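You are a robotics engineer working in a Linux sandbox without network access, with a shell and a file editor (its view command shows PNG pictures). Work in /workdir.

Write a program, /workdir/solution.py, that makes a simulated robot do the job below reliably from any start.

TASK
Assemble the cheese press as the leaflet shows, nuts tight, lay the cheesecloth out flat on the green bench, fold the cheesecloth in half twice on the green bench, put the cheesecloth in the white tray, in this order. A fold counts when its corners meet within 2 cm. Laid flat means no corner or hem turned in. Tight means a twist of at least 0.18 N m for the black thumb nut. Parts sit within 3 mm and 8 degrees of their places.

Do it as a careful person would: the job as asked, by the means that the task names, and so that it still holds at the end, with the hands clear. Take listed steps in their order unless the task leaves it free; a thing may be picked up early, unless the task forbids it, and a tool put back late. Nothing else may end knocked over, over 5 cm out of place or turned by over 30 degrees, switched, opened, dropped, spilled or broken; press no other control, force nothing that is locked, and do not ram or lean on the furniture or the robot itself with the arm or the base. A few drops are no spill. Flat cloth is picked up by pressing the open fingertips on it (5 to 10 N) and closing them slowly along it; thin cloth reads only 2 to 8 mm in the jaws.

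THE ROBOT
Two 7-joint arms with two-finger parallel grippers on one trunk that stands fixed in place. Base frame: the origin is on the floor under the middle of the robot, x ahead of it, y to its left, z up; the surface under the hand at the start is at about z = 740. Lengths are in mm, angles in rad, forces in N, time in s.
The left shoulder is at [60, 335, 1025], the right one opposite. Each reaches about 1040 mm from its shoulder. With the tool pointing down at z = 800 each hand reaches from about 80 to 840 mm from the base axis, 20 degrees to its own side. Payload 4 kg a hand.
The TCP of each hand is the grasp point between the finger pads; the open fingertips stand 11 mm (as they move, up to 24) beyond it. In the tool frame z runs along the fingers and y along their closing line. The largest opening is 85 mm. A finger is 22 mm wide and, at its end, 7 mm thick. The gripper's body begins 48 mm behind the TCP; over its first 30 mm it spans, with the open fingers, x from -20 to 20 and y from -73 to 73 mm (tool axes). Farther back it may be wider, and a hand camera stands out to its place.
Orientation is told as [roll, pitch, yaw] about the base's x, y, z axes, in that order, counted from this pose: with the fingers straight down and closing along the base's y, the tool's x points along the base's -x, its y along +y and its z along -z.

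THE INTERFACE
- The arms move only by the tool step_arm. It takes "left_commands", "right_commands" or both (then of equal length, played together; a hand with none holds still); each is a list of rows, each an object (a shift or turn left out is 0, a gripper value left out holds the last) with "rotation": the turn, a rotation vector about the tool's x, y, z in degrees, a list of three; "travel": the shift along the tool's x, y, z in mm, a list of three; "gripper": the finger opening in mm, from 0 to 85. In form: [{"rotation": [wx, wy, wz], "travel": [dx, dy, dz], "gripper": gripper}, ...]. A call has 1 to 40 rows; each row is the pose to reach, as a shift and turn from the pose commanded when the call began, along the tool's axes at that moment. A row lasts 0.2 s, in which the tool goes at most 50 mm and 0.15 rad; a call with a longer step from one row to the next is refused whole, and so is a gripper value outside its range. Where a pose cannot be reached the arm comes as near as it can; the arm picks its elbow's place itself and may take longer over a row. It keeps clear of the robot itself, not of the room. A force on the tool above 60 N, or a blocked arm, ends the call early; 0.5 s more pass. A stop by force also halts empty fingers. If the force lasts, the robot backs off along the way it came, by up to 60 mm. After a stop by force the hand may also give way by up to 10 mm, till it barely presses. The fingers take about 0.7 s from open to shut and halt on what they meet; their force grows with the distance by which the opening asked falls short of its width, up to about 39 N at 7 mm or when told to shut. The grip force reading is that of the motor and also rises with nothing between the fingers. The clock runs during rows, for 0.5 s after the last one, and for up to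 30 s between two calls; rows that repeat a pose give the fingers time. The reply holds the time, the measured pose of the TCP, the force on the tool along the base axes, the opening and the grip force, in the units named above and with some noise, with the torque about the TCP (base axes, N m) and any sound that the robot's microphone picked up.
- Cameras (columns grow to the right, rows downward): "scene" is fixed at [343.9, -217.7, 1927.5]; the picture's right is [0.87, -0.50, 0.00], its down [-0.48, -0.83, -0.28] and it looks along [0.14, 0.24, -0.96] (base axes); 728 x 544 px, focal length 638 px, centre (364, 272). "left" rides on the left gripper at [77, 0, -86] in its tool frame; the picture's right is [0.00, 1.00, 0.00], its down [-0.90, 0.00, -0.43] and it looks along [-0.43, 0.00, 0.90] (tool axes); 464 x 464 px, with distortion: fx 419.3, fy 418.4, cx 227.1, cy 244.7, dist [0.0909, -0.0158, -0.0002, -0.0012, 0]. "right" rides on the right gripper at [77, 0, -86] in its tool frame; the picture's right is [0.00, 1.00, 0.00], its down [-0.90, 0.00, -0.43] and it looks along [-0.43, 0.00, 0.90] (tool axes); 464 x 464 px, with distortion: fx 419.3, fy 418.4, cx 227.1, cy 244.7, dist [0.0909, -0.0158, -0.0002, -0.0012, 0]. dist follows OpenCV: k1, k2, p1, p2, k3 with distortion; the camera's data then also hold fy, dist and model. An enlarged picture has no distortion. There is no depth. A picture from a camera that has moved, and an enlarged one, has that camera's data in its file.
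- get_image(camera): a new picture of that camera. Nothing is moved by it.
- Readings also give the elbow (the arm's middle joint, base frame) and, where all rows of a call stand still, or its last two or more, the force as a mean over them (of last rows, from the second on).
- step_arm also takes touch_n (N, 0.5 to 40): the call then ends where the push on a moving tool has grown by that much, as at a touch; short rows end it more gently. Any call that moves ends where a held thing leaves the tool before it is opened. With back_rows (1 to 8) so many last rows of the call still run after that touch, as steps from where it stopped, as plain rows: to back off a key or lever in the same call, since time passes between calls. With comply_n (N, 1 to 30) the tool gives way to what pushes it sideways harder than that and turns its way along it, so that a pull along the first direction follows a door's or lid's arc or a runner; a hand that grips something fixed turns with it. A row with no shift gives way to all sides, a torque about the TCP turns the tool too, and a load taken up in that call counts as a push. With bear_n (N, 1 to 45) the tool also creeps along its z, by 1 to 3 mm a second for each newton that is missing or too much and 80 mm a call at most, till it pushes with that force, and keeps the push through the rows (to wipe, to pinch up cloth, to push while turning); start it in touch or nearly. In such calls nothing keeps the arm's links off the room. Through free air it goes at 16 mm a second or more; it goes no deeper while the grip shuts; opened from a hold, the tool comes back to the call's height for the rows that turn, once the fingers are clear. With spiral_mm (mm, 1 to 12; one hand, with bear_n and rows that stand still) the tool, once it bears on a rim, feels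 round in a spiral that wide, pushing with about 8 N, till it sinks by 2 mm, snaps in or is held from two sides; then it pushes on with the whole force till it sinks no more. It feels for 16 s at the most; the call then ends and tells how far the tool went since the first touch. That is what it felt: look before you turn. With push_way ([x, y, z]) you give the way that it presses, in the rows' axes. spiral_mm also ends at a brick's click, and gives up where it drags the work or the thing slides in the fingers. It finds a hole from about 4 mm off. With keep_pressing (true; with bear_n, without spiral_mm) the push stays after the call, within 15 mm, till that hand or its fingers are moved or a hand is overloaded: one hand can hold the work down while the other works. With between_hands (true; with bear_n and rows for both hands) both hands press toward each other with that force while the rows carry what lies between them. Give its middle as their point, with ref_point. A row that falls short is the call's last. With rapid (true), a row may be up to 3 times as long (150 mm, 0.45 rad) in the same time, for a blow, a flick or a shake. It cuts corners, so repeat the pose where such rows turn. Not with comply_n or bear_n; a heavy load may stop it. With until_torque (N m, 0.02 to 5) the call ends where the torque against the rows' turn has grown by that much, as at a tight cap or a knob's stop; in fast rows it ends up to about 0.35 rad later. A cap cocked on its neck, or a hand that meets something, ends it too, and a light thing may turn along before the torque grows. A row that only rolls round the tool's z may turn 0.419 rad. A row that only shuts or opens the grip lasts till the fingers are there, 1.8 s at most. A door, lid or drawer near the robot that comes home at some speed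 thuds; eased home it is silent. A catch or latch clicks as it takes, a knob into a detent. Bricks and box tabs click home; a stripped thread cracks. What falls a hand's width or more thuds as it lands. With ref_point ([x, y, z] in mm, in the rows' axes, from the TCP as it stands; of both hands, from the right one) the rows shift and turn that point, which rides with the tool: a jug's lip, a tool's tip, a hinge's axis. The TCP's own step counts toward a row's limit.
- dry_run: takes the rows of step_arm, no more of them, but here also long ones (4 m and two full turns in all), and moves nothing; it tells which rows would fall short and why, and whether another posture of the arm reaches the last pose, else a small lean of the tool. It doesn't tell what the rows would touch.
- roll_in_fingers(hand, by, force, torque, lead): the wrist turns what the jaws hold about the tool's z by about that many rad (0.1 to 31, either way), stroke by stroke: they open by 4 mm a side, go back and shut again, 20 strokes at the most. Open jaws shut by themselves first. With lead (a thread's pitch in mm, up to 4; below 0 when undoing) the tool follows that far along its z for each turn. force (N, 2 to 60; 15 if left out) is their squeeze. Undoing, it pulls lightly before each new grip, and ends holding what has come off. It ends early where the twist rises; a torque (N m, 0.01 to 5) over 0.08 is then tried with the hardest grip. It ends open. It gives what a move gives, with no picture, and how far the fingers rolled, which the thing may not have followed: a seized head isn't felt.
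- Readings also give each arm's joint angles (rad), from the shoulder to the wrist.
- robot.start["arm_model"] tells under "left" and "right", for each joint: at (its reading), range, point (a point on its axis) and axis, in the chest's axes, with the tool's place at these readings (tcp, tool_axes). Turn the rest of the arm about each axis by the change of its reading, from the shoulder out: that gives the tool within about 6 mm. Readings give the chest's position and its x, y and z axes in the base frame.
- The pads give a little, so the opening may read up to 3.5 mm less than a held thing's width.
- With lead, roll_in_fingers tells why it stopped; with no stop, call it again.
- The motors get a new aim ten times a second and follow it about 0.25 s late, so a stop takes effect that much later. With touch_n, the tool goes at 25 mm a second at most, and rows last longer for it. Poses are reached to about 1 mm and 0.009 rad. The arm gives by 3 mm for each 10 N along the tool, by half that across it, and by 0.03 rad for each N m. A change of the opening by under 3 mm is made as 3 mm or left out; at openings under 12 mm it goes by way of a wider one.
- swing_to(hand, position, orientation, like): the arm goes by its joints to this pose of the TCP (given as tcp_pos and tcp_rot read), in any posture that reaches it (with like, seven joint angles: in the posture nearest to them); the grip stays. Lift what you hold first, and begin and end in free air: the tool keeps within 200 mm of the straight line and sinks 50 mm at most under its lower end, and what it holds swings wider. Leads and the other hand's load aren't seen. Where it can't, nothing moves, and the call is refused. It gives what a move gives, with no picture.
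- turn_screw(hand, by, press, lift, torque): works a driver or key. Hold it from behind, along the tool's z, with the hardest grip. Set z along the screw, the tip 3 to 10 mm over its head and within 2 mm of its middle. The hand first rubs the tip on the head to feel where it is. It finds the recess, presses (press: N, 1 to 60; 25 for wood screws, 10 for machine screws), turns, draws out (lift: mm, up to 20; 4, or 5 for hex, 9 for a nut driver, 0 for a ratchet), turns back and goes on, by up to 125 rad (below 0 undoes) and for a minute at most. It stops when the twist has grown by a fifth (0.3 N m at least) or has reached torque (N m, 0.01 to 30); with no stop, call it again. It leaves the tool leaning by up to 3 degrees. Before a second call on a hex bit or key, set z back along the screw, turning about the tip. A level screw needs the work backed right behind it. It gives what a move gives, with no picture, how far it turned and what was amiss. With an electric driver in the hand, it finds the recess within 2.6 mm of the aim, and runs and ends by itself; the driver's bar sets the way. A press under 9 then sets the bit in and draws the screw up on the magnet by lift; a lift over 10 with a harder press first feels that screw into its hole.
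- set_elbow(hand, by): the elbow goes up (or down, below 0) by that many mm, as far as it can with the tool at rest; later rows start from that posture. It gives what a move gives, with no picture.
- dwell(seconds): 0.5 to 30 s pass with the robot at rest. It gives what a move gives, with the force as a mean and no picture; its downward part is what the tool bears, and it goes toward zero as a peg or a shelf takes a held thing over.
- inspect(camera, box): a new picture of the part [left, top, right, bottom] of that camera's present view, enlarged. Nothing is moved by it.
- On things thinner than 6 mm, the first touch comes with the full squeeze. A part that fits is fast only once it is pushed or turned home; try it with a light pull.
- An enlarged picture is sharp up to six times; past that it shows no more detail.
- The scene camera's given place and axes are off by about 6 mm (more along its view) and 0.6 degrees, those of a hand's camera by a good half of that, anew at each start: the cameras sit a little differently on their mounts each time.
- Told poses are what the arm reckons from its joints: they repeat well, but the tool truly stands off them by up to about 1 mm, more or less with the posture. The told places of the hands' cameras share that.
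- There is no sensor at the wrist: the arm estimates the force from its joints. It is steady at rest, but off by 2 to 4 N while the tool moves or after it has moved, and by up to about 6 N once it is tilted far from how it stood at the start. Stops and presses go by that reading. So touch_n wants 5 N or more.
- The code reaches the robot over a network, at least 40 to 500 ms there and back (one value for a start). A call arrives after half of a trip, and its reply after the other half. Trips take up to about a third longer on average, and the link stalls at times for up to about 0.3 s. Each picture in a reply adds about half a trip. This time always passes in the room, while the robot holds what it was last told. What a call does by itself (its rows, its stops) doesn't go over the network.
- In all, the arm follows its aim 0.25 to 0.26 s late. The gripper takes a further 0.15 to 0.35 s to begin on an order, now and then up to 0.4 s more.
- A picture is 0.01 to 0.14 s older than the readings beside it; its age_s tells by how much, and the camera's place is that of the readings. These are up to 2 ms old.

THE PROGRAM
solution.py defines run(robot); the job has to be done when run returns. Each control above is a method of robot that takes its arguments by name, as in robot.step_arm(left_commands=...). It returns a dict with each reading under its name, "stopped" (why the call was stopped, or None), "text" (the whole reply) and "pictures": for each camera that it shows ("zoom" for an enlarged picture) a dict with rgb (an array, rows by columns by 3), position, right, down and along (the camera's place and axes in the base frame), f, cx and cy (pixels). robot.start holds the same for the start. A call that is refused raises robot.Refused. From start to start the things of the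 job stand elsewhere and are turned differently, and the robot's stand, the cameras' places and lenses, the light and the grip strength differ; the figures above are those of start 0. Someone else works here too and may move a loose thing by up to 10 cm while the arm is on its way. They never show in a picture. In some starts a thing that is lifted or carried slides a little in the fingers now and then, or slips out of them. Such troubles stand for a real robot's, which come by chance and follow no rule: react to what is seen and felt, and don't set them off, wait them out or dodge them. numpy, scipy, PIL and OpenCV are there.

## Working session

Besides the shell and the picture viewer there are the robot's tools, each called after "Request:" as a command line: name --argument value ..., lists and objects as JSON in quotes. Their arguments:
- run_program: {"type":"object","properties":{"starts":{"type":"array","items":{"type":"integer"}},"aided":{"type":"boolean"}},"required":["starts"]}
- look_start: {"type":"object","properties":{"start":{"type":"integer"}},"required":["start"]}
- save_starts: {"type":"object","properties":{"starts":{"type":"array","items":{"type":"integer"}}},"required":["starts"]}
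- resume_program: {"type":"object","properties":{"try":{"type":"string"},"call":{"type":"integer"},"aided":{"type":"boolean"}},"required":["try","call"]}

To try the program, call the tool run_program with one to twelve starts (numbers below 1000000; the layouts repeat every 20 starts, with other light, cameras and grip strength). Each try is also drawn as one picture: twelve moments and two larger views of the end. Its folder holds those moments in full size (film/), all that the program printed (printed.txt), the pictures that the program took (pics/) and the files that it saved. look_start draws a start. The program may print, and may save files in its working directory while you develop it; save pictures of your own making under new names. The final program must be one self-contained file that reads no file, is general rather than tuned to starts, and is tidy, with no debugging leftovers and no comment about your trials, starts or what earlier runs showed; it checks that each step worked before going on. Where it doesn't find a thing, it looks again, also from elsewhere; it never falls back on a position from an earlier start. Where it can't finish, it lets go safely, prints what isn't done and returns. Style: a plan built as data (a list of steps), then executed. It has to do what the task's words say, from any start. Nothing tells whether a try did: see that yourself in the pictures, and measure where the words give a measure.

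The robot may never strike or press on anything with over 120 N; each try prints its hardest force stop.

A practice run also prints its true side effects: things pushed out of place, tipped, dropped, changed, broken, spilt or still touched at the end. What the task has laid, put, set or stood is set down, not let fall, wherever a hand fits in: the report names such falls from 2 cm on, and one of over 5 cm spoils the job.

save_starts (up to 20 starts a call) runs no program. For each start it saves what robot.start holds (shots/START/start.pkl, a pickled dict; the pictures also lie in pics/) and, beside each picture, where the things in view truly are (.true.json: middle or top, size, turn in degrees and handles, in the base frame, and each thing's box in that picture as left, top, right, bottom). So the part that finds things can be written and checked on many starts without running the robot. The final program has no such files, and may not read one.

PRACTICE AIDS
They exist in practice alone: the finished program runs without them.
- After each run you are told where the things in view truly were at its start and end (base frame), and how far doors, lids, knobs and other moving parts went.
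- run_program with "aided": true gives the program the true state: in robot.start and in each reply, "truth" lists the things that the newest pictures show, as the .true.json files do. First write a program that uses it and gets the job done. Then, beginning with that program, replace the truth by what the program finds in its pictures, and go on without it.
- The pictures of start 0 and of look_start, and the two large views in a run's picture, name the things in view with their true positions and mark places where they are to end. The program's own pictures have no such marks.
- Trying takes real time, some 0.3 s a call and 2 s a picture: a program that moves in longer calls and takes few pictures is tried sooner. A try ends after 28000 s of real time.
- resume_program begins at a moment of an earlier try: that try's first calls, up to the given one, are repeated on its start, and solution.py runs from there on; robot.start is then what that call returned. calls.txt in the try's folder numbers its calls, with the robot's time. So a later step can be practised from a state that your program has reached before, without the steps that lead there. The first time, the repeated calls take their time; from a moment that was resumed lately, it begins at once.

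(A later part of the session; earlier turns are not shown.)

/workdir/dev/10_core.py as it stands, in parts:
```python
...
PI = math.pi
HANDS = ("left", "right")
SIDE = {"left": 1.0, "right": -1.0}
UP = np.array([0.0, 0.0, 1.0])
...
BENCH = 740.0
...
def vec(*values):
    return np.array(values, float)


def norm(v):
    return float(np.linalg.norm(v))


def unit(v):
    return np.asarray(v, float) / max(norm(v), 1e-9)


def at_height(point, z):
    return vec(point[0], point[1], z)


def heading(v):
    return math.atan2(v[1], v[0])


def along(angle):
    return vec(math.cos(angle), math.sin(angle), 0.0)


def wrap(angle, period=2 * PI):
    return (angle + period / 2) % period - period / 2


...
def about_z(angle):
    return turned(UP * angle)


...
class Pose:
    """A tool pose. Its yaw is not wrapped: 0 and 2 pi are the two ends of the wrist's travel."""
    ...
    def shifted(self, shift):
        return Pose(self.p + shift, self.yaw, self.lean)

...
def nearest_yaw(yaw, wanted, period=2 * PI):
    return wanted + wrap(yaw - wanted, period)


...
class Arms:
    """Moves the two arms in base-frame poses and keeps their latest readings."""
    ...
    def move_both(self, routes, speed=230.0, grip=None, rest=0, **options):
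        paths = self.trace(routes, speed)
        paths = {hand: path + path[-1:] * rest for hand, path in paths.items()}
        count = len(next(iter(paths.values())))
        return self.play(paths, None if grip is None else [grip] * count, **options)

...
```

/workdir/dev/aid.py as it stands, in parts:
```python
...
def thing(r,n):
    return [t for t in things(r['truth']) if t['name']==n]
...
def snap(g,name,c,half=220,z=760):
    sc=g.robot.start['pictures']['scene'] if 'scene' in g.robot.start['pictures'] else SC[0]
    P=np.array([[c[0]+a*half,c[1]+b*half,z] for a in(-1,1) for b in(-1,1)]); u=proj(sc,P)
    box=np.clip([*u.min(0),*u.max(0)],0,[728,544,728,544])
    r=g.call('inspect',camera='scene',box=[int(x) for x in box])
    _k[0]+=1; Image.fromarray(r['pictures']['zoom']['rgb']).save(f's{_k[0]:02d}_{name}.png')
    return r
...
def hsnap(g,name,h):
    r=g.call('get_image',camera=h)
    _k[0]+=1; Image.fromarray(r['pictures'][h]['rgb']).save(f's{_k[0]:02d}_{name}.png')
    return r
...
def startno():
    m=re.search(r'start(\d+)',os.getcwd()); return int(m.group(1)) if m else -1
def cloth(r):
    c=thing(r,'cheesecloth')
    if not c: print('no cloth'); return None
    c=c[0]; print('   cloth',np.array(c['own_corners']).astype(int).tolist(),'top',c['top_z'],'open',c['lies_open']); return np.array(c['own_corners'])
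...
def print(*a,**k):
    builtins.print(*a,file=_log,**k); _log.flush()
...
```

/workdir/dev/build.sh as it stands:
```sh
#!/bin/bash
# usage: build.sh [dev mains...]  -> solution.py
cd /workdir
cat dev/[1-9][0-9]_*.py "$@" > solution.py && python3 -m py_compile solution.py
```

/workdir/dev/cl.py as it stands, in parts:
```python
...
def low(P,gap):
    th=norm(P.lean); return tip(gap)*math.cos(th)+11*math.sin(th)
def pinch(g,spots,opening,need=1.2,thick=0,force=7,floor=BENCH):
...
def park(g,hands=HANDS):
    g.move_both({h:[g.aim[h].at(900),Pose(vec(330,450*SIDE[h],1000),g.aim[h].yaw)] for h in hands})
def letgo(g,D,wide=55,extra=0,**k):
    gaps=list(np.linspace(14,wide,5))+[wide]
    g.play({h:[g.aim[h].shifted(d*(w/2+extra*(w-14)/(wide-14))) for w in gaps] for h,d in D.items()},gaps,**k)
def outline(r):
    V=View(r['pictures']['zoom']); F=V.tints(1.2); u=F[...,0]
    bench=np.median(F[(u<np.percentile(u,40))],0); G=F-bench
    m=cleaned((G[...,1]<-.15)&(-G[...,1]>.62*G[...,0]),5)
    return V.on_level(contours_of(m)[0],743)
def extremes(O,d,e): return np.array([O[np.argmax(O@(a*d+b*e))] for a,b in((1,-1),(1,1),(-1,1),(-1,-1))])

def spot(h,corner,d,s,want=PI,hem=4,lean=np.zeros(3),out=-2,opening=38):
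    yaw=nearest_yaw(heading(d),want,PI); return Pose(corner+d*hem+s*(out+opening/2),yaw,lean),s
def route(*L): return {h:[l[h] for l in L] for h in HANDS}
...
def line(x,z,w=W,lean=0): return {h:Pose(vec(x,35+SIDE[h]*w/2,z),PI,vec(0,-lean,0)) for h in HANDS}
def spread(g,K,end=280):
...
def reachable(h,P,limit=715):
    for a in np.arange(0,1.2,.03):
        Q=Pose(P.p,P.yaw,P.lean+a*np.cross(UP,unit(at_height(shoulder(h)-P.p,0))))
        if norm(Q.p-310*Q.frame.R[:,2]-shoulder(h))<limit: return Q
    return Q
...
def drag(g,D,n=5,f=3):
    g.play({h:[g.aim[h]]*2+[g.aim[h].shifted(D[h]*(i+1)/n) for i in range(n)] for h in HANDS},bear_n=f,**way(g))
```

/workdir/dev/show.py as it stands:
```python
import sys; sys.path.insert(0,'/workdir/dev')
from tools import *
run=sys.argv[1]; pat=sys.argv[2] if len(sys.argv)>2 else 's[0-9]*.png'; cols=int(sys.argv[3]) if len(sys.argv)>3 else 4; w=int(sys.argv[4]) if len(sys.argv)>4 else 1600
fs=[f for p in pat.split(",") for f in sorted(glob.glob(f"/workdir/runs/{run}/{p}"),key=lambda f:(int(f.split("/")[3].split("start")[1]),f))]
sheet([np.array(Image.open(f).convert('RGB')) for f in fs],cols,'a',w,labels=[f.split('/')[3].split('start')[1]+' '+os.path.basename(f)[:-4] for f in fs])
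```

Request:
run_program --starts '[35,55,75,95,115,135,155]' --aided true

```text
start 35: the program ran to its end; ended at 123 s after 55 calls; force stops 0; side effects: none; picture: runs/014_start35/film.png
truly, at the start (base frame, mm): cheese press base middle [602.0, 333.0, 810.0], turned 13.0 degrees; cheese hoop middle [368.0, 473.0, 775.0], turned 126.0 degrees; wooden follower middle [390.0, 350.0, 784.0], turned -90.0 degrees; press bar middle [280.0, 410.0, 766.0], turned -90.0 degrees; black thumb nut middle [455.0, 239.0, 753.0], turned 79.0 degrees; black thumb nut middle [401.0, 242.0, 757.0], turned 103.0 degrees; cheesecloth middle [404.0, 48.0, 749.0], its own corners [[528.0, -50.0, 741.0], [552.0, 120.0, 741.0], [261.0, 140.0, 741.0], [279.0, -79.0, 741.0]], 58% lying open; green bench top [613.0, -70.0, 740.0], turned -90.0 degrees; cloth tray top [527.0, -281.0, 744.0], turned -94.0 degrees; white tray middle [527.0, -281.0, 755.0], turned -94.0 degrees; press parts board middle [350.0, 375.0, 748.0], turned -90.0 degrees; cheese press leaflet middle [881.0, 36.0, 873.0], turned -95.0 degrees
truly, at the end (base frame, mm): cheese press base middle [602.0, 333.0, 810.0], turned 13.0 degrees; cheese hoop middle [368.0, 473.0, 775.0], turned 126.0 degrees; wooden follower middle [390.0, 350.0, 784.0], turned -90.0 degrees; press bar middle [280.0, 410.0, 766.0], turned -90.0 degrees; black thumb nut middle [455.0, 239.0, 753.0], turned 79.0 degrees; black thumb nut middle [401.0, 242.0, 757.0], turned 103.0 degrees; cheesecloth middle [523.0, -272.0, 756.0], its own corners [[412.0, -260.0, 753.0], [419.0, -246.0, 752.0], [601.0, -352.0, 745.0], [498.0, -213.0, 750.0]], 24% lying open; green bench top [613.0, -70.0, 740.0], turned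 -90.0 degrees; cloth tray top [527.0, -287.0, 744.0], turned -93.0 degrees; press parts board middle [350.0, 375.0, 748.0], turned -90.0 degrees; white tray middle [527.0, -287.0, 755.0], turned -93.0 degrees; brown shorts middle [611.0, -532.0, 772.0], its own corners (two of the hem, then the upper outer ends) [[568.0, -493.0, 741.0], [588.0, -600.0, 741.0], [616.0, -611.0, 763.0], [525.0, -500.0, 741.0]], the middle of its top edge [624.0, -612.0, 791.0], 21% lying open

start 55: the program ran to its end; ended at 141 s after 57 calls; force stops 0; side effects: none; picture: runs/014_start55/film.png
truly, at the start (base frame, mm): cheese press base middle [602.0, 333.0, 810.0], turned 13.0 degrees; cheese hoop middle [368.0, 473.0, 775.0], turned 126.0 degrees; wooden follower middle [390.0, 350.0, 784.0], turned -90.0 degrees; press bar middle [280.0, 410.0, 766.0], turned -90.0 degrees; black thumb nut middle [455.0, 240.0, 753.0], turned 79.0 degrees; black thumb nut middle [401.0, 242.0, 757.0], turned 103.0 degrees; cheesecloth middle [404.0, 48.0, 749.0], its own corners [[528.0, -50.0, 741.0], [552.0, 120.0, 741.0], [261.0, 140.0, 741.0], [279.0, -79.0, 741.0]], 58% lying open; green bench top [613.0, -70.0, 740.0], turned -90.0 degrees; cloth tray top [527.0, -281.0, 744.0], turned -94.0 degrees; white tray middle [527.0, -281.0, 755.0], turned -94.0 degrees; press parts board middle [350.0, 375.0, 748.0], turned -90.0 degrees
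truly, at the end (base frame, mm): cheese press base middle [602.0, 333.0, 810.0], turned 13.0 degrees; cheese hoop middle [368.0, 473.0, 775.0], turned 126.0 degrees; wooden follower middle [390.0, 350.0, 784.0], turned -90.0 degrees; press bar middle [280.0, 410.0, 766.0], turned -90.0 degrees; black thumb nut middle [455.0, 240.0, 753.0], turned 79.0 degrees; black thumb nut middle [401.0, 242.0, 757.0], turned 103.0 degrees; cheesecloth middle [537.0, -261.0, 752.0], its own corners [[440.0, -308.0, 745.0], [515.0, -283.0, 745.0], [622.0, -271.0, 745.0], [472.0, -274.0, 748.0]], 29% lying open; green bench top [613.0, -70.0, 740.0], turned -90.0 degrees; cloth tray top [529.0, -293.0, 744.0], turned -90.0 degrees; press parts board middle [350.0, 375.0, 748.0], turned -90.0 degrees; white tray middle [529.0, -293.0, 755.0], turned -90.0 degrees; brown shorts middle [611.0, -532.0, 772.0], its own corners (two of the hem, then the upper outer ends) [[568.0, -493.0, 741.0], [588.0, -599.0, 741.0], [616.0, -611.0, 763.0], [525.0, -500.0, 741.0]], the middle of its top edge [625.0, -612.0, 791.0], 21% lying open

start 75: the program ran to its end; ended at 125 s after 61 calls; force stops 0; side effects: none; picture: runs/014_start75/film.png
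truly, at the start (base frame, mm): cheese press base middle [602.0, 333.0, 810.0], turned 13.0 degrees; cheese hoop middle [368.0, 473.0, 775.0], turned 126.0 degrees; wooden follower middle [390.0, 350.0, 784.0], turned -90.0 degrees; press bar middle [280.0, 410.0, 766.0], turned -90.0 degrees; black thumb nut middle [455.0, 239.0, 753.0], turned 79.0 degrees; black thumb nut middle [401.0, 242.0, 757.0], turned 103.0 degrees; cheesecloth middle [404.0, 48.0, 749.0], its own corners [[528.0, -50.0, 741.0], [552.0, 120.0, 741.0], [261.0, 140.0, 741.0], [279.0, -79.0, 741.0]], 58% lying open; green bench top [613.0, -70.0, 740.0], turned -90.0 degrees; cloth tray top [527.0, -281.0, 744.0], turned -94.0 degrees; press parts board middle [350.0, 375.0, 748.0], turned -90.0 degrees; white tray middle [527.0, -281.0, 755.0], turned -94.0 degrees
truly, at the end (base frame, mm): cheese press base middle [602.0, 333.0, 810.0], turned 13.0 degrees; cheese hoop middle [368.0, 473.0, 775.0], turned 126.0 degrees; wooden follower middle [390.0, 350.0, 784.0], turned -90.0 degrees; press bar middle [280.0, 410.0, 766.0], turned -90.0 degrees; black thumb nut middle [455.0, 239.0, 753.0], turned 79.0 degrees; black thumb nut middle [401.0, 242.0, 757.0], turned 103.0 degrees; cheesecloth middle [527.0, -266.0, 751.0], its own corners [[442.0, -333.0, 745.0], [421.0, -310.0, 745.0], [472.0, -283.0, 744.0], [475.0, -307.0, 747.0]], 26% lying open; green bench top [613.0, -70.0, 740.0], turned -90.0 degrees; cloth tray top [527.0, -281.0, 744.0], turned -94.0 degrees; press parts board middle [350.0, 375.0, 748.0], turned -90.0 degrees; white tray middle [527.0, -281.0, 755.0], turned -94.0 degrees; brown shorts middle [611.0, -532.0, 772.0], its own corners (two of the hem, then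 the upper outer ends) [[568.0, -493.0, 741.0], [588.0, -600.0, 741.0], [616.0, -611.0, 763.0], [525.0, -500.0, 741.0]], the middle of its top edge [624.0, -612.0, 791.0], 21% lying open

start 95: the program ran to its end; ended at 146 s after 57 calls; force stops 0; side effects: none; picture: runs/014_start95/film.png
truly, at the start (base frame, mm): cheese press base middle [602.0, 333.0, 810.0], turned 13.0 degrees; cheese hoop middle [368.0, 473.0, 775.0], turned 126.0 degrees; wooden follower middle [390.0, 350.0, 784.0], turned -90.0 degrees; press bar middle [280.0, 410.0, 766.0], turned -90.0 degrees; black thumb nut middle [455.0, 240.0, 753.0], turned 79.0 degrees; black thumb nut middle [401.0, 242.0, 757.0], turned 103.0 degrees; cheesecloth middle [404.0, 48.0, 749.0], its own corners [[528.0, -50.0, 741.0], [552.0, 120.0, 741.0], [261.0, 140.0, 741.0], [279.0, -79.0, 741.0]], 58% lying open; green bench top [613.0, -70.0, 740.0], turned -90.0 degrees; cloth tray top [527.0, -281.0, 744.0], turned -94.0 degrees; press parts board middle [350.0, 375.0, 748.0], turned -90.0 degrees; white tray middle [527.0, -281.0, 755.0], turned -94.0 degrees
truly, at the end (base frame, mm): cheese press base middle [602.0, 333.0, 810.0], turned 13.0 degrees; cheese hoop middle [368.0, 473.0, 775.0], turned 126.0 degrees; wooden follower middle [390.0, 350.0, 784.0], turned -90.0 degrees; press bar middle [280.0, 410.0, 766.0], turned -90.0 degrees; black thumb nut middle [455.0, 240.0, 753.0], turned 79.0 degrees; black thumb nut middle [401.0, 242.0, 757.0], turned 103.0 degrees; cheesecloth middle [538.0, -271.0, 755.0], its own corners [[446.0, -332.0, 748.0], [425.0, -347.0, 745.0], [534.0, -249.0, 750.0], [483.0, -281.0, 746.0]], 25% lying open; green bench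 top [613.0, -70.0, 740.0], turned -90.0 degrees; cloth tray top [528.0, -287.0, 744.0], turned -92.0 degrees; press parts board middle [350.0, 375.0, 748.0], turned -90.0 degrees; white tray middle [528.0, -287.0, 755.0], turned -92.0 degrees; brown shorts middle [611.0, -532.0, 772.0], its own corners (two of the hem, then the upper outer ends) [[568.0, -493.0, 741.0], [588.0, -599.0, 741.0], [616.0, -611.0, 763.0], [525.0, -500.0, 741.0]], the middle of its top edge [625.0, -612.0, 791.0], 21% lying open

start 115: the program ran to its end; ended at 120 s after 58 calls; force stops 0; side effects: none; picture: runs/014_start115/film.png
truly, at the start (base frame, mm): cheese press base middle [602.0, 333.0, 810.0], turned 13.0 degrees; cheese hoop middle [368.0, 473.0, 775.0], turned 126.0 degrees; wooden follower middle [390.0, 350.0, 784.0], turned -90.0 degrees; press bar middle [280.0, 410.0, 766.0], turned -90.0 degrees; black thumb nut middle [455.0, 240.0, 753.0], turned 79.0 degrees; black thumb nut middle [401.0, 242.0, 757.0], turned 103.0 degrees; cheesecloth middle [404.0, 48.0, 749.0], its own corners [[528.0, -50.0, 741.0], [552.0, 120.0, 741.0], [261.0, 140.0, 741.0], [279.0, -79.0, 741.0]], 58% lying open; green bench top [613.0, -70.0, 740.0], turned -90.0 degrees; cloth tray top [527.0, -281.0, 744.0], turned -94.0 degrees; press parts board middle [350.0, 375.0, 748.0], turned -90.0 degrees; white tray middle [527.0, -281.0, 755.0], turned -94.0 degrees
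truly, at the end (base frame, mm): cheese press base middle [602.0, 333.0, 810.0], turned 13.0 degrees; cheese hoop middle [368.0, 473.0, 775.0], turned 126.0 degrees; wooden follower middle [390.0, 350.0, 784.0], turned -90.0 degrees; press bar middle [280.0, 410.0, 766.0], turned -90.0 degrees; black thumb nut middle [455.0, 240.0, 753.0], turned 79.0 degrees; black thumb nut middle [401.0, 242.0, 757.0], turned 103.0 degrees; cheesecloth middle [541.0, -265.0, 757.0], its own corners [[475.0, -312.0, 759.0], [459.0, -282.0, 745.0], [548.0, -255.0, 745.0], [505.0, -243.0, 758.0]], 22% lying open; green bench top [613.0, -70.0, 740.0], turned -90.0 degrees; cloth tray top [529.0, -287.0, 744.0], turned -92.0 degrees; press parts board middle [350.0, 375.0, 748.0], turned -90.0 degrees; white tray middle [529.0, -287.0, 755.0], turned -92.0 degrees; brown shorts middle [611.0, -532.0, 772.0], its own corners (two of the hem, then the upper outer ends) [[568.0, -493.0, 741.0], [588.0, -599.0, 741.0], [616.0, -611.0, 763.0], [525.0, -500.0, 741.0]], the middle of its top edge [625.0, -612.0, 791.0], 21% lying open

start 135: the program ran to its end; ended at 132 s after 60 calls; force stops 0; side effects: none; picture: runs/014_start135/film.png
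truly, at the start (base frame, mm): cheese press base middle [602.0, 333.0, 810.0], turned 13.0 degrees; cheese hoop middle [368.0, 473.0, 775.0], turned 126.0 degrees; wooden follower middle [390.0, 350.0, 784.0], turned -90.0 degrees; press bar middle [280.0, 410.0, 766.0], turned -90.0 degrees; black thumb nut middle [455.0, 239.0, 753.0], turned 79.0 degrees; black thumb nut middle [401.0, 242.0, 757.0], turned 103.0 degrees; cheesecloth middle [404.0, 48.0, 749.0], its own corners [[528.0, -50.0, 741.0], [552.0, 120.0, 741.0], [261.0, 140.0, 741.0], [279.0, -79.0, 741.0]], 58% lying open; green bench top [613.0, -70.0, 740.0], turned -90.0 degrees; cloth tray top [527.0, -281.0, 744.0], turned -94.0 degrees; press parts board middle [350.0, 375.0, 748.0], turned -90.0 degrees; white tray middle [527.0, -281.0, 755.0], turned -94.0 degrees
truly, at the end (base frame, mm): cheese press base middle [602.0, 333.0, 810.0], turned 13.0 degrees; cheese hoop middle [368.0, 473.0, 775.0], turned 126.0 degrees; wooden follower middle [390.0, 350.0, 784.0], turned -90.0 degrees; press bar middle [280.0, 410.0, 766.0], turned -90.0 degrees; black thumb nut middle [455.0, 239.0, 753.0], turned 79.0 degrees; black thumb nut middle [401.0, 242.0, 757.0], turned 103.0 degrees; cheesecloth middle [545.0, -263.0, 755.0], its own corners [[451.0, -321.0, 745.0], [475.0, -379.0, 745.0], [577.0, -288.0, 745.0], [473.0, -238.0, 749.0]], 29% lying open; green bench top [613.0, -70.0, 740.0], turned -90.0 degrees; cloth tray top [527.0, -281.0, 744.0], turned -94.0 degrees; press parts board middle [350.0, 375.0, 748.0], turned -90.0 degrees; white tray middle [527.0, -281.0, 755.0], turned -94.0 degrees; brown shorts middle [611.0, -532.0, 772.0], its own corners (two of the hem, then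 the upper outer ends) [[568.0, -493.0, 741.0], [588.0, -600.0, 741.0], [616.0, -611.0, 763.0], [525.0, -500.0, 741.0]], the middle of its top edge [624.0, -612.0, 791.0], 21% lying open

start 155: the program ran to its end; ended at 120 s after 59 calls; force stops 0; side effects: none; picture: runs/014_start155/film.png
truly, at the start (base frame, mm): cheese press base middle [602.0, 333.0, 810.0], turned 13.0 degrees; cheese hoop middle [368.0, 473.0, 775.0], turned 126.0 degrees; wooden follower middle [390.0, 350.0, 784.0], turned -90.0 degrees; press bar middle [280.0, 410.0, 766.0], turned -90.0 degrees; black thumb nut middle [455.0, 239.0, 753.0], turned 79.0 degrees; black thumb nut middle [401.0, 242.0, 757.0], turned 103.0 degrees; cheesecloth middle [404.0, 48.0, 749.0], its own corners [[528.0, -50.0, 741.0], [552.0, 120.0, 741.0], [261.0, 140.0, 741.0], [279.0, -79.0, 741.0]], 58% lying open; green bench top [613.0, -70.0, 740.0], turned -90.0 degrees; cloth tray top [527.0, -281.0, 744.0], turned -94.0 degrees; press parts board middle [350.0, 375.0, 748.0], turned -90.0 degrees; white tray middle [527.0, -281.0, 755.0], turned -94.0 degrees
truly, at the end (base frame, mm): cheese press base middle [602.0, 333.0, 810.0], turned 13.0 degrees; cheese hoop middle [368.0, 473.0, 775.0], turned 126.0 degrees; wooden follower middle [390.0, 350.0, 784.0], turned -90.0 degrees; press bar middle [280.0, 410.0, 766.0], turned -90.0 degrees; black thumb nut middle [455.0, 239.0, 753.0], turned 79.0 degrees; black thumb nut middle [401.0, 242.0, 757.0], turned 103.0 degrees; cheesecloth middle [541.0, -246.0, 755.0], its own corners [[498.0, -229.0, 749.0], [413.0, -233.0, 787.0], [455.0, -264.0, 747.0], [570.0, -181.0, 761.0]], 34% lying open; green bench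 top [613.0, -70.0, 740.0], turned -90.0 degrees; cloth tray top [530.0, -285.0, 744.0], turned -94.0 degrees; press parts board middle [350.0, 375.0, 748.0], turned -90.0 degrees; white tray middle [530.0, -285.0, 755.0], turned -94.0 degrees; brown shorts middle [611.0, -532.0, 772.0], its own corners (two of the hem, then the upper outer ends) [[568.0, -493.0, 741.0], [588.0, -600.0, 741.0], [616.0, -611.0, 763.0], [525.0, -500.0, 741.0]], the middle of its top edge [624.0, -612.0, 791.0], 21% lying open
```

```bash
cd /workdir; for n in 35 55 75 95 115 135 155; do grep -E "variant|hem|miss|spread|widths|shut|#|!!" runs/014_start$n/log.txt | cut -c1-150 | sed -E 's/(\.[0-9])[0-9]+/\1/g' | tr '\n' ';'; echo; done; python3 dev/show.py '014_start*' 's*flat.png,s*fold1.png,s*fold2.png,s*tray.png' 7 1960
```

```text
variant no no no;shut [3.5, 2.3];hem 301.4;shut [4.9, 6.7];miss [37.  8.] [ -3. -26.];widths 158.9 153.6;shut [1.7, 10.7];spread 160.5;shut [2.0, 5.2];spread 210.6;
variant x x no;shut [2.0, 2.0];hem 298.0;shut [6.0, 2.0];miss [31. 21.] [ 23. -27.];widths 167.8 156.9;shut [2.0, 7.2];spread 99.1;shut [3.6, 6.0];spread 185.7;
variant io io io;shut [2.0, 2.0];hem 292.4;shut [5.6, 1.6];miss [19. 35.] [30. -8.];widths 158.3 152.7;shut [2.0, 1.6];spread 66.4;shut [3.2, 7.2];spread 58.3;
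variant xo xo no;shut [1.6, 1.9];hem 297.0;shut [1.9, 1.9];miss [29. 32.] [ 29. -19.];widths 165.5 167.3;shut [5.9, 8.4];spread 86.2;shut [3.2, 2.4];spread 146.5;
variant x io no;shut [1.9, 1.9];hem 294.0;shut [1.7, 3.1];miss [29. 26.] [ 30. -24.];widths 163.3 162.3;shut [1.9, 2.9];spread 122.3;shut [8.4, 6.0];spread 93.0;
variant io x io;shut [2.0, 2.4];hem 297.0;shut [2.4, 4.4];miss [ 6. 28.] [  4. -22.];widths 147.7 152.5;shut [2.0, 2.7];spread 141.5;shut [2.4, 3.6];spread 141.0;
variant xio xio no;shut [3.1, 4.0];hem 296.0;shut [4.4, 4.8];miss [32. 27.] [ 33. -15.];widths 168.2 169.5;shut [4.0, 2.3];  #36 step_arm: stopped in row 4 (left hand): the held thing left the tool;spread 189.2;shut [2.3, 8.0];spread 165.3;
```

View /workdir/v/a.png

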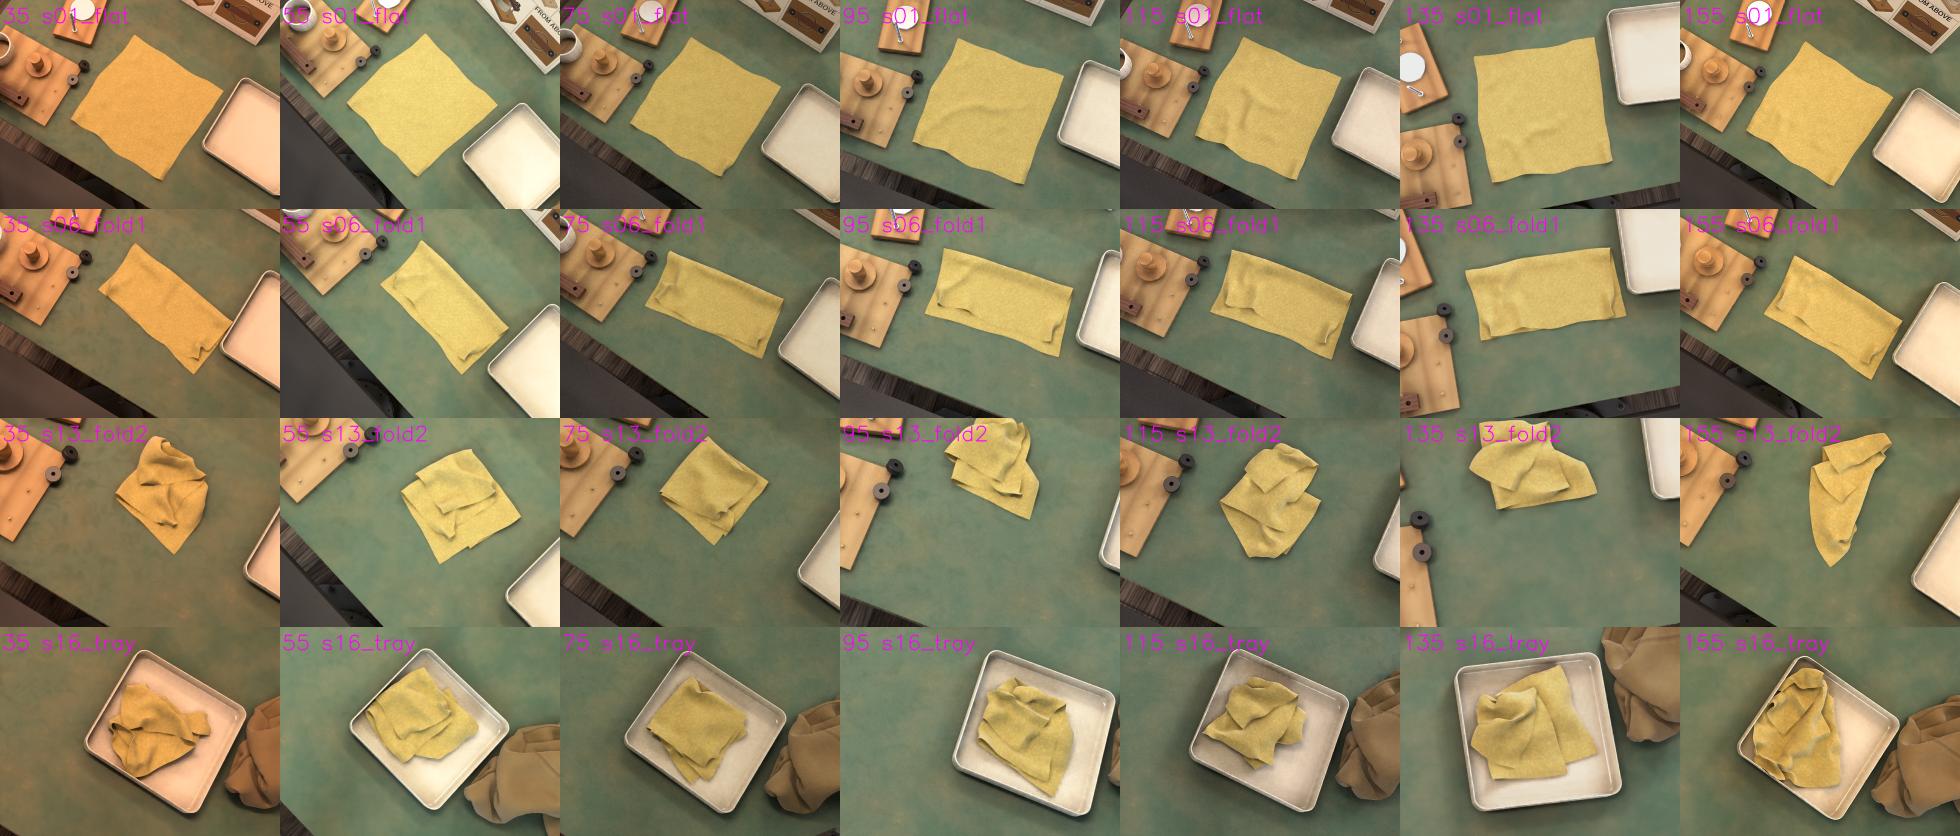

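```bash
cd /workdir; for n in 35 75 95 135; do echo $n; grep -E "cloth" runs/014_start$n/log.txt | sed -n '2,8p' | cut -c10-; done; python3 dev/show.py '014_start[379]5' 's03_late.png,s04_late.png,s05_late.png,s07_p2.png,s08_p2.png' 6 1800
```

```text
35
[[595, -144, 741], [619, 163, 741], [304, 191, 741], [287, -110, 742]] top 751.0 open 0.99
[[377, -137, 742], [394, 171, 742], [614, 133, 818], [595, -103, 820]] top 836.0 open 0.75
[[375, -137, 742], [397, 170, 742], [449, 130, 778], [435, -106, 780]] top 796.0 open 0.55
[[336, -134, 741], [400, 168, 742], [397, 142, 742], [373, -126, 742]] top 759.0 open 0.51
[[394, 174, 817], [402, -56, 741], [423, -1, 741], [440, 143, 753]] top 838.0 open 0.36
[[449, 34, 776], [393, -32, 741], [426, 17, 742], [489, 127, 753]] top 809.0 open 0.27
[[431, -8, 743], [385, -37, 741], [423, 14, 741], [487, 87, 742]] top 795.0 open 0.26
75
[[613, -117, 741], [605, 190, 741], [288, 184, 741], [305, -108, 742]] top 755.0 open 0.98
[[403, -126, 741], [380, 184, 741], [602, 162, 818], [615, -69, 811]] top 833.0 open 0.75
[[400, -126, 741], [381, 183, 741], [438, 145, 780], [463, -85, 772]] top 794.0 open 0.56
[[389, -136, 741], [343, 178, 741], [373, 170, 742], [408, -101, 741]] top 760.0 open 0.51
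[[418, 185, 818], [402, -12, 741], [430, -11, 742], [423, 210, 821]] top 832.0 open 0.39
[[454, 42, 777], [398, 3, 741], [426, -3, 742], [459, 67, 780]] top 797.0 open 0.3
[[425, -6, 747], [386, 5, 741], [414, -4, 742], [448, 29, 748]] top 765.0 open 0.28
95
[[598, -131, 741], [605, 176, 741], [290, 185, 741], [288, -112, 741]] top 750.0 open 0.97
[[384, -136, 742], [383, 174, 742], [603, 147, 816], [596, -87, 818]] top 831.0 open 0.76
[[379, -135, 742], [388, 173, 742], [442, 135, 777], [441, -99, 777]] top 791.0 open 0.56
[[371, -141, 742], [360, 176, 742], [389, 157, 743], [400, -109, 741]] top 757.0 open 0.53
[[415, 172, 825], [475, -35, 741], [481, -4, 744], [425, 183, 790]] top 835.0 open 0.31
[[513, 32, 783], [452, 4, 741], [471, 22, 745], [517, 63, 749]] top 799.0 open 0.24
[[490, -2, 750], [450, -28, 741], [464, -8, 744], [499, 43, 749]] top 780.0 open 0.26
135
[[599, -130, 741], [606, 178, 741], [291, 186, 741], [289, -111, 742]] top 750.0 open 0.97
[[383, -138, 743], [375, 171, 742], [603, 146, 816], [597, -83, 817]] top 832.0 open 0.77
[[377, -138, 743], [380, 170, 742], [435, 131, 777], [439, -99, 778]] top 793.0 open 0.57
[[374, -142, 741], [379, 174, 742], [383, 152, 742], [380, -114, 742]] top 757.0 open 0.51
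[[418, 167, 817], [448, -43, 741], [448, -22, 742], [438, 170, 754]] top 837.0 open 0.29
[[482, 19, 777], [439, -31, 741], [442, -11, 743], [488, 114, 760]] top 798.0 open 0.22
[[464, -20, 744], [447, -65, 741], [444, -37, 742], [474, 74, 754]] top 778.0 open 0.24
```

View /workdir/v/a.png

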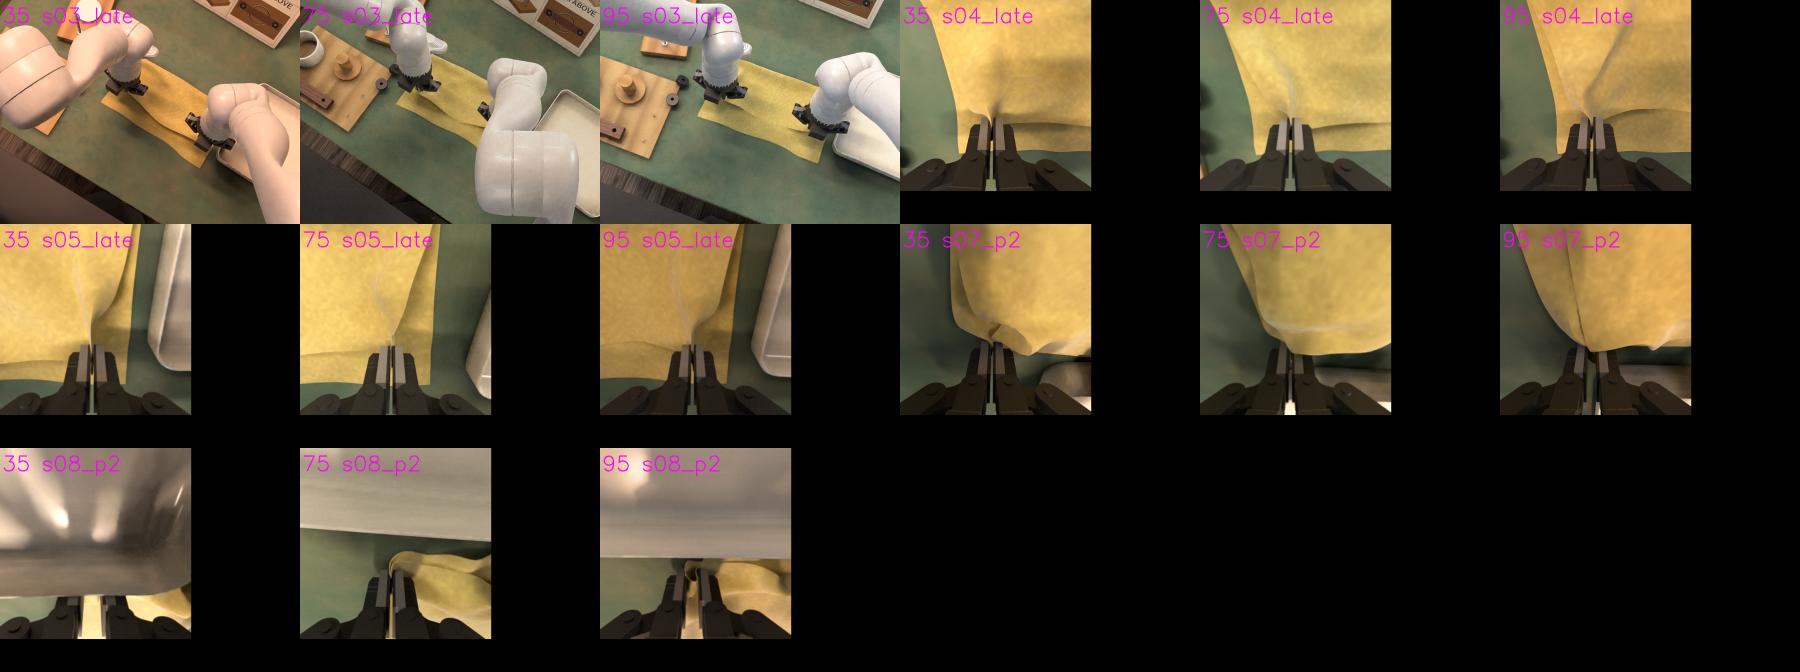

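```bash
cd /workdir; cat > dev/main_c10.py <<'EOF'
def run(robot):
    g=Arms(robot); n=startno(); v=(n//20-1)%7
    o1,o2,op,rel,dr=[(0,0,38,8,50),(8,8,38,8,50),(15,15,38,8,50),(8,8,44,14,80),(8,15,38,14,30),(15,8,44,8,80),(4,4,32,8,50)][v]
    print('variant',o1,o2,op,rel,dr)
    K=cloth(robot.start); mid=vec(460,45,760); X,Y=vec(1,0,0),vec(0,1,0); tray=thing(robot.start,'white tray')[0]
    def lay(end,d,turn,O,floor=BENCH,dr=dr):
        A=dict(g.aim); z0=floor+low(A['left'],0); M=(A['left'].p+A['right'].p)/2
        def at(P,h,turn=turn): return {k:reachable(k,Pose(at_height(P+about_z(turn)@(A[k].p-M),z0+h),A[k].yaw+turn,about_z(turn)@A[k].lean)) for k in HANDS}
        g.move_both(route(at(M,25,0),at(M,200,0),at(end+d*(150+dr),200)),speed=130,rest=2); hsnap(g,'hang','left')
        g.move_both(route(at(end+d*(150+dr),165),at(end+d*(20+dr*.6),45),at(end+d*12,rel+4),at(end,rel)),speed=120,rest=1)
        letgo(g,O,op+8)
    spread(g,K,320); g.move_both(route(line(315,767)),speed=80); letgo(g,{h:Y*SIDE[h] for h in HANDS},46); drag(g,{h:-X*25 for h in HANDS})
    park(g); r=snap(g,'flat',mid,220); K=cloth(r); O=outline(r)
    off=(K-extremes(O,X,Y)).mean(0); O=O+off
    fr,fl,nl,nr=K; print('hem',norm(nl-nr))
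    e=unit(at_height(fl-fr,0)); d=vec(e[1],-e[0],0)
    def edge(O,p,t,n):
        near=O[np.abs((O-p)@t)<12]; return p+n*(((near-p)@n).max())
    S={'left':spot('left',edge(O,(fl+nl)/2+d*o1,d,e),d,-e,hem=0,opening=op,out=-3),'right':spot('right',edge(O,(fr+nr)/2+d*o1,d,-e),d,e,hem=0,opening=op,out=-3)}
    g.move_both({h:[S[h][0].at(900)] for h in HANDS})
    pinch(g,S,op); hsnap(g,'p1','left')
    lay(vec(370,35,0),d,0,{h:e*SIDE[h] for h in HANDS})
    park(g); r=snap(g,'fold1',mid,190); K=cloth(r); print('miss',(K[3]-K[0])[:2],(K[2]-K[1])[:2])
    O=outline(r)+off; TH=.38
    def scissor(h,corner,d,s,hem,out=-3):
        return spot(h,corner,d,s,PI+SIDE[h]*PI/2,hem,TH*np.cross(UP,e*SIDE[h]),out,op)
    c=K.mean(0)-d*77-e*o2
    S={'left':scissor('left',edge(O,c,e,-d),e,d,0),'right':scissor('right',edge(O,c,e,d),e,-d,0)}
    g.move_both({h:[S[h][0].at(930).shifted(e*60*SIDE[h]),S[h][0].at(860)] for h in HANDS})
    pinch(g,S,op,thick=2); hsnap(g,'p2','left'); hsnap(g,'p2','right')
    lay(at_height(c,0)+e*80,-e,0,{h:-d*SIDE[h] for h in HANDS})
    park(g); r=snap(g,'fold2',c,150); K=cloth(r); print('spread',max(norm((a-b)[:2]) for a in K for b in K))
    O=outline(r)+off; Q=extremes(O,d,e)
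    T=vec(*tray['centre']); ty=math.radians(tray['yaw'])
    a=along(nearest_yaw(ty,heading(-e),PI/2)); b=np.cross(UP,a); dy=wrap(heading(a)-heading(-e))
    c=edge(O,c,d,e)-e*14
    S={'left':scissor('left',edge(O,c-e*8,e,-d),e,d,0),'right':scissor('right',edge(O,c-e*8,e,d),e,-d,0)}
    g.move_both({h:[S[h][0].at(930).shifted(e*60*SIDE[h]),S[h][0].at(860)] for h in HANDS})
    pinch(g,S,op,thick=5); hsnap(g,'p3','left'); hsnap(g,'p3','right')
    lay(at_height(T-a*62,0),a,dy,{h:-b*SIDE[h] for h in HANDS},744,0)
    park(g); K=cloth(snap(g,'tray',T,150)); print('spread',max(norm((a-b)[:2]) for a in K for b in K))
EOF
dev/build.sh dev/aid.py dev/cl.py dev/main_c10.py
```

```text
(no output)
```

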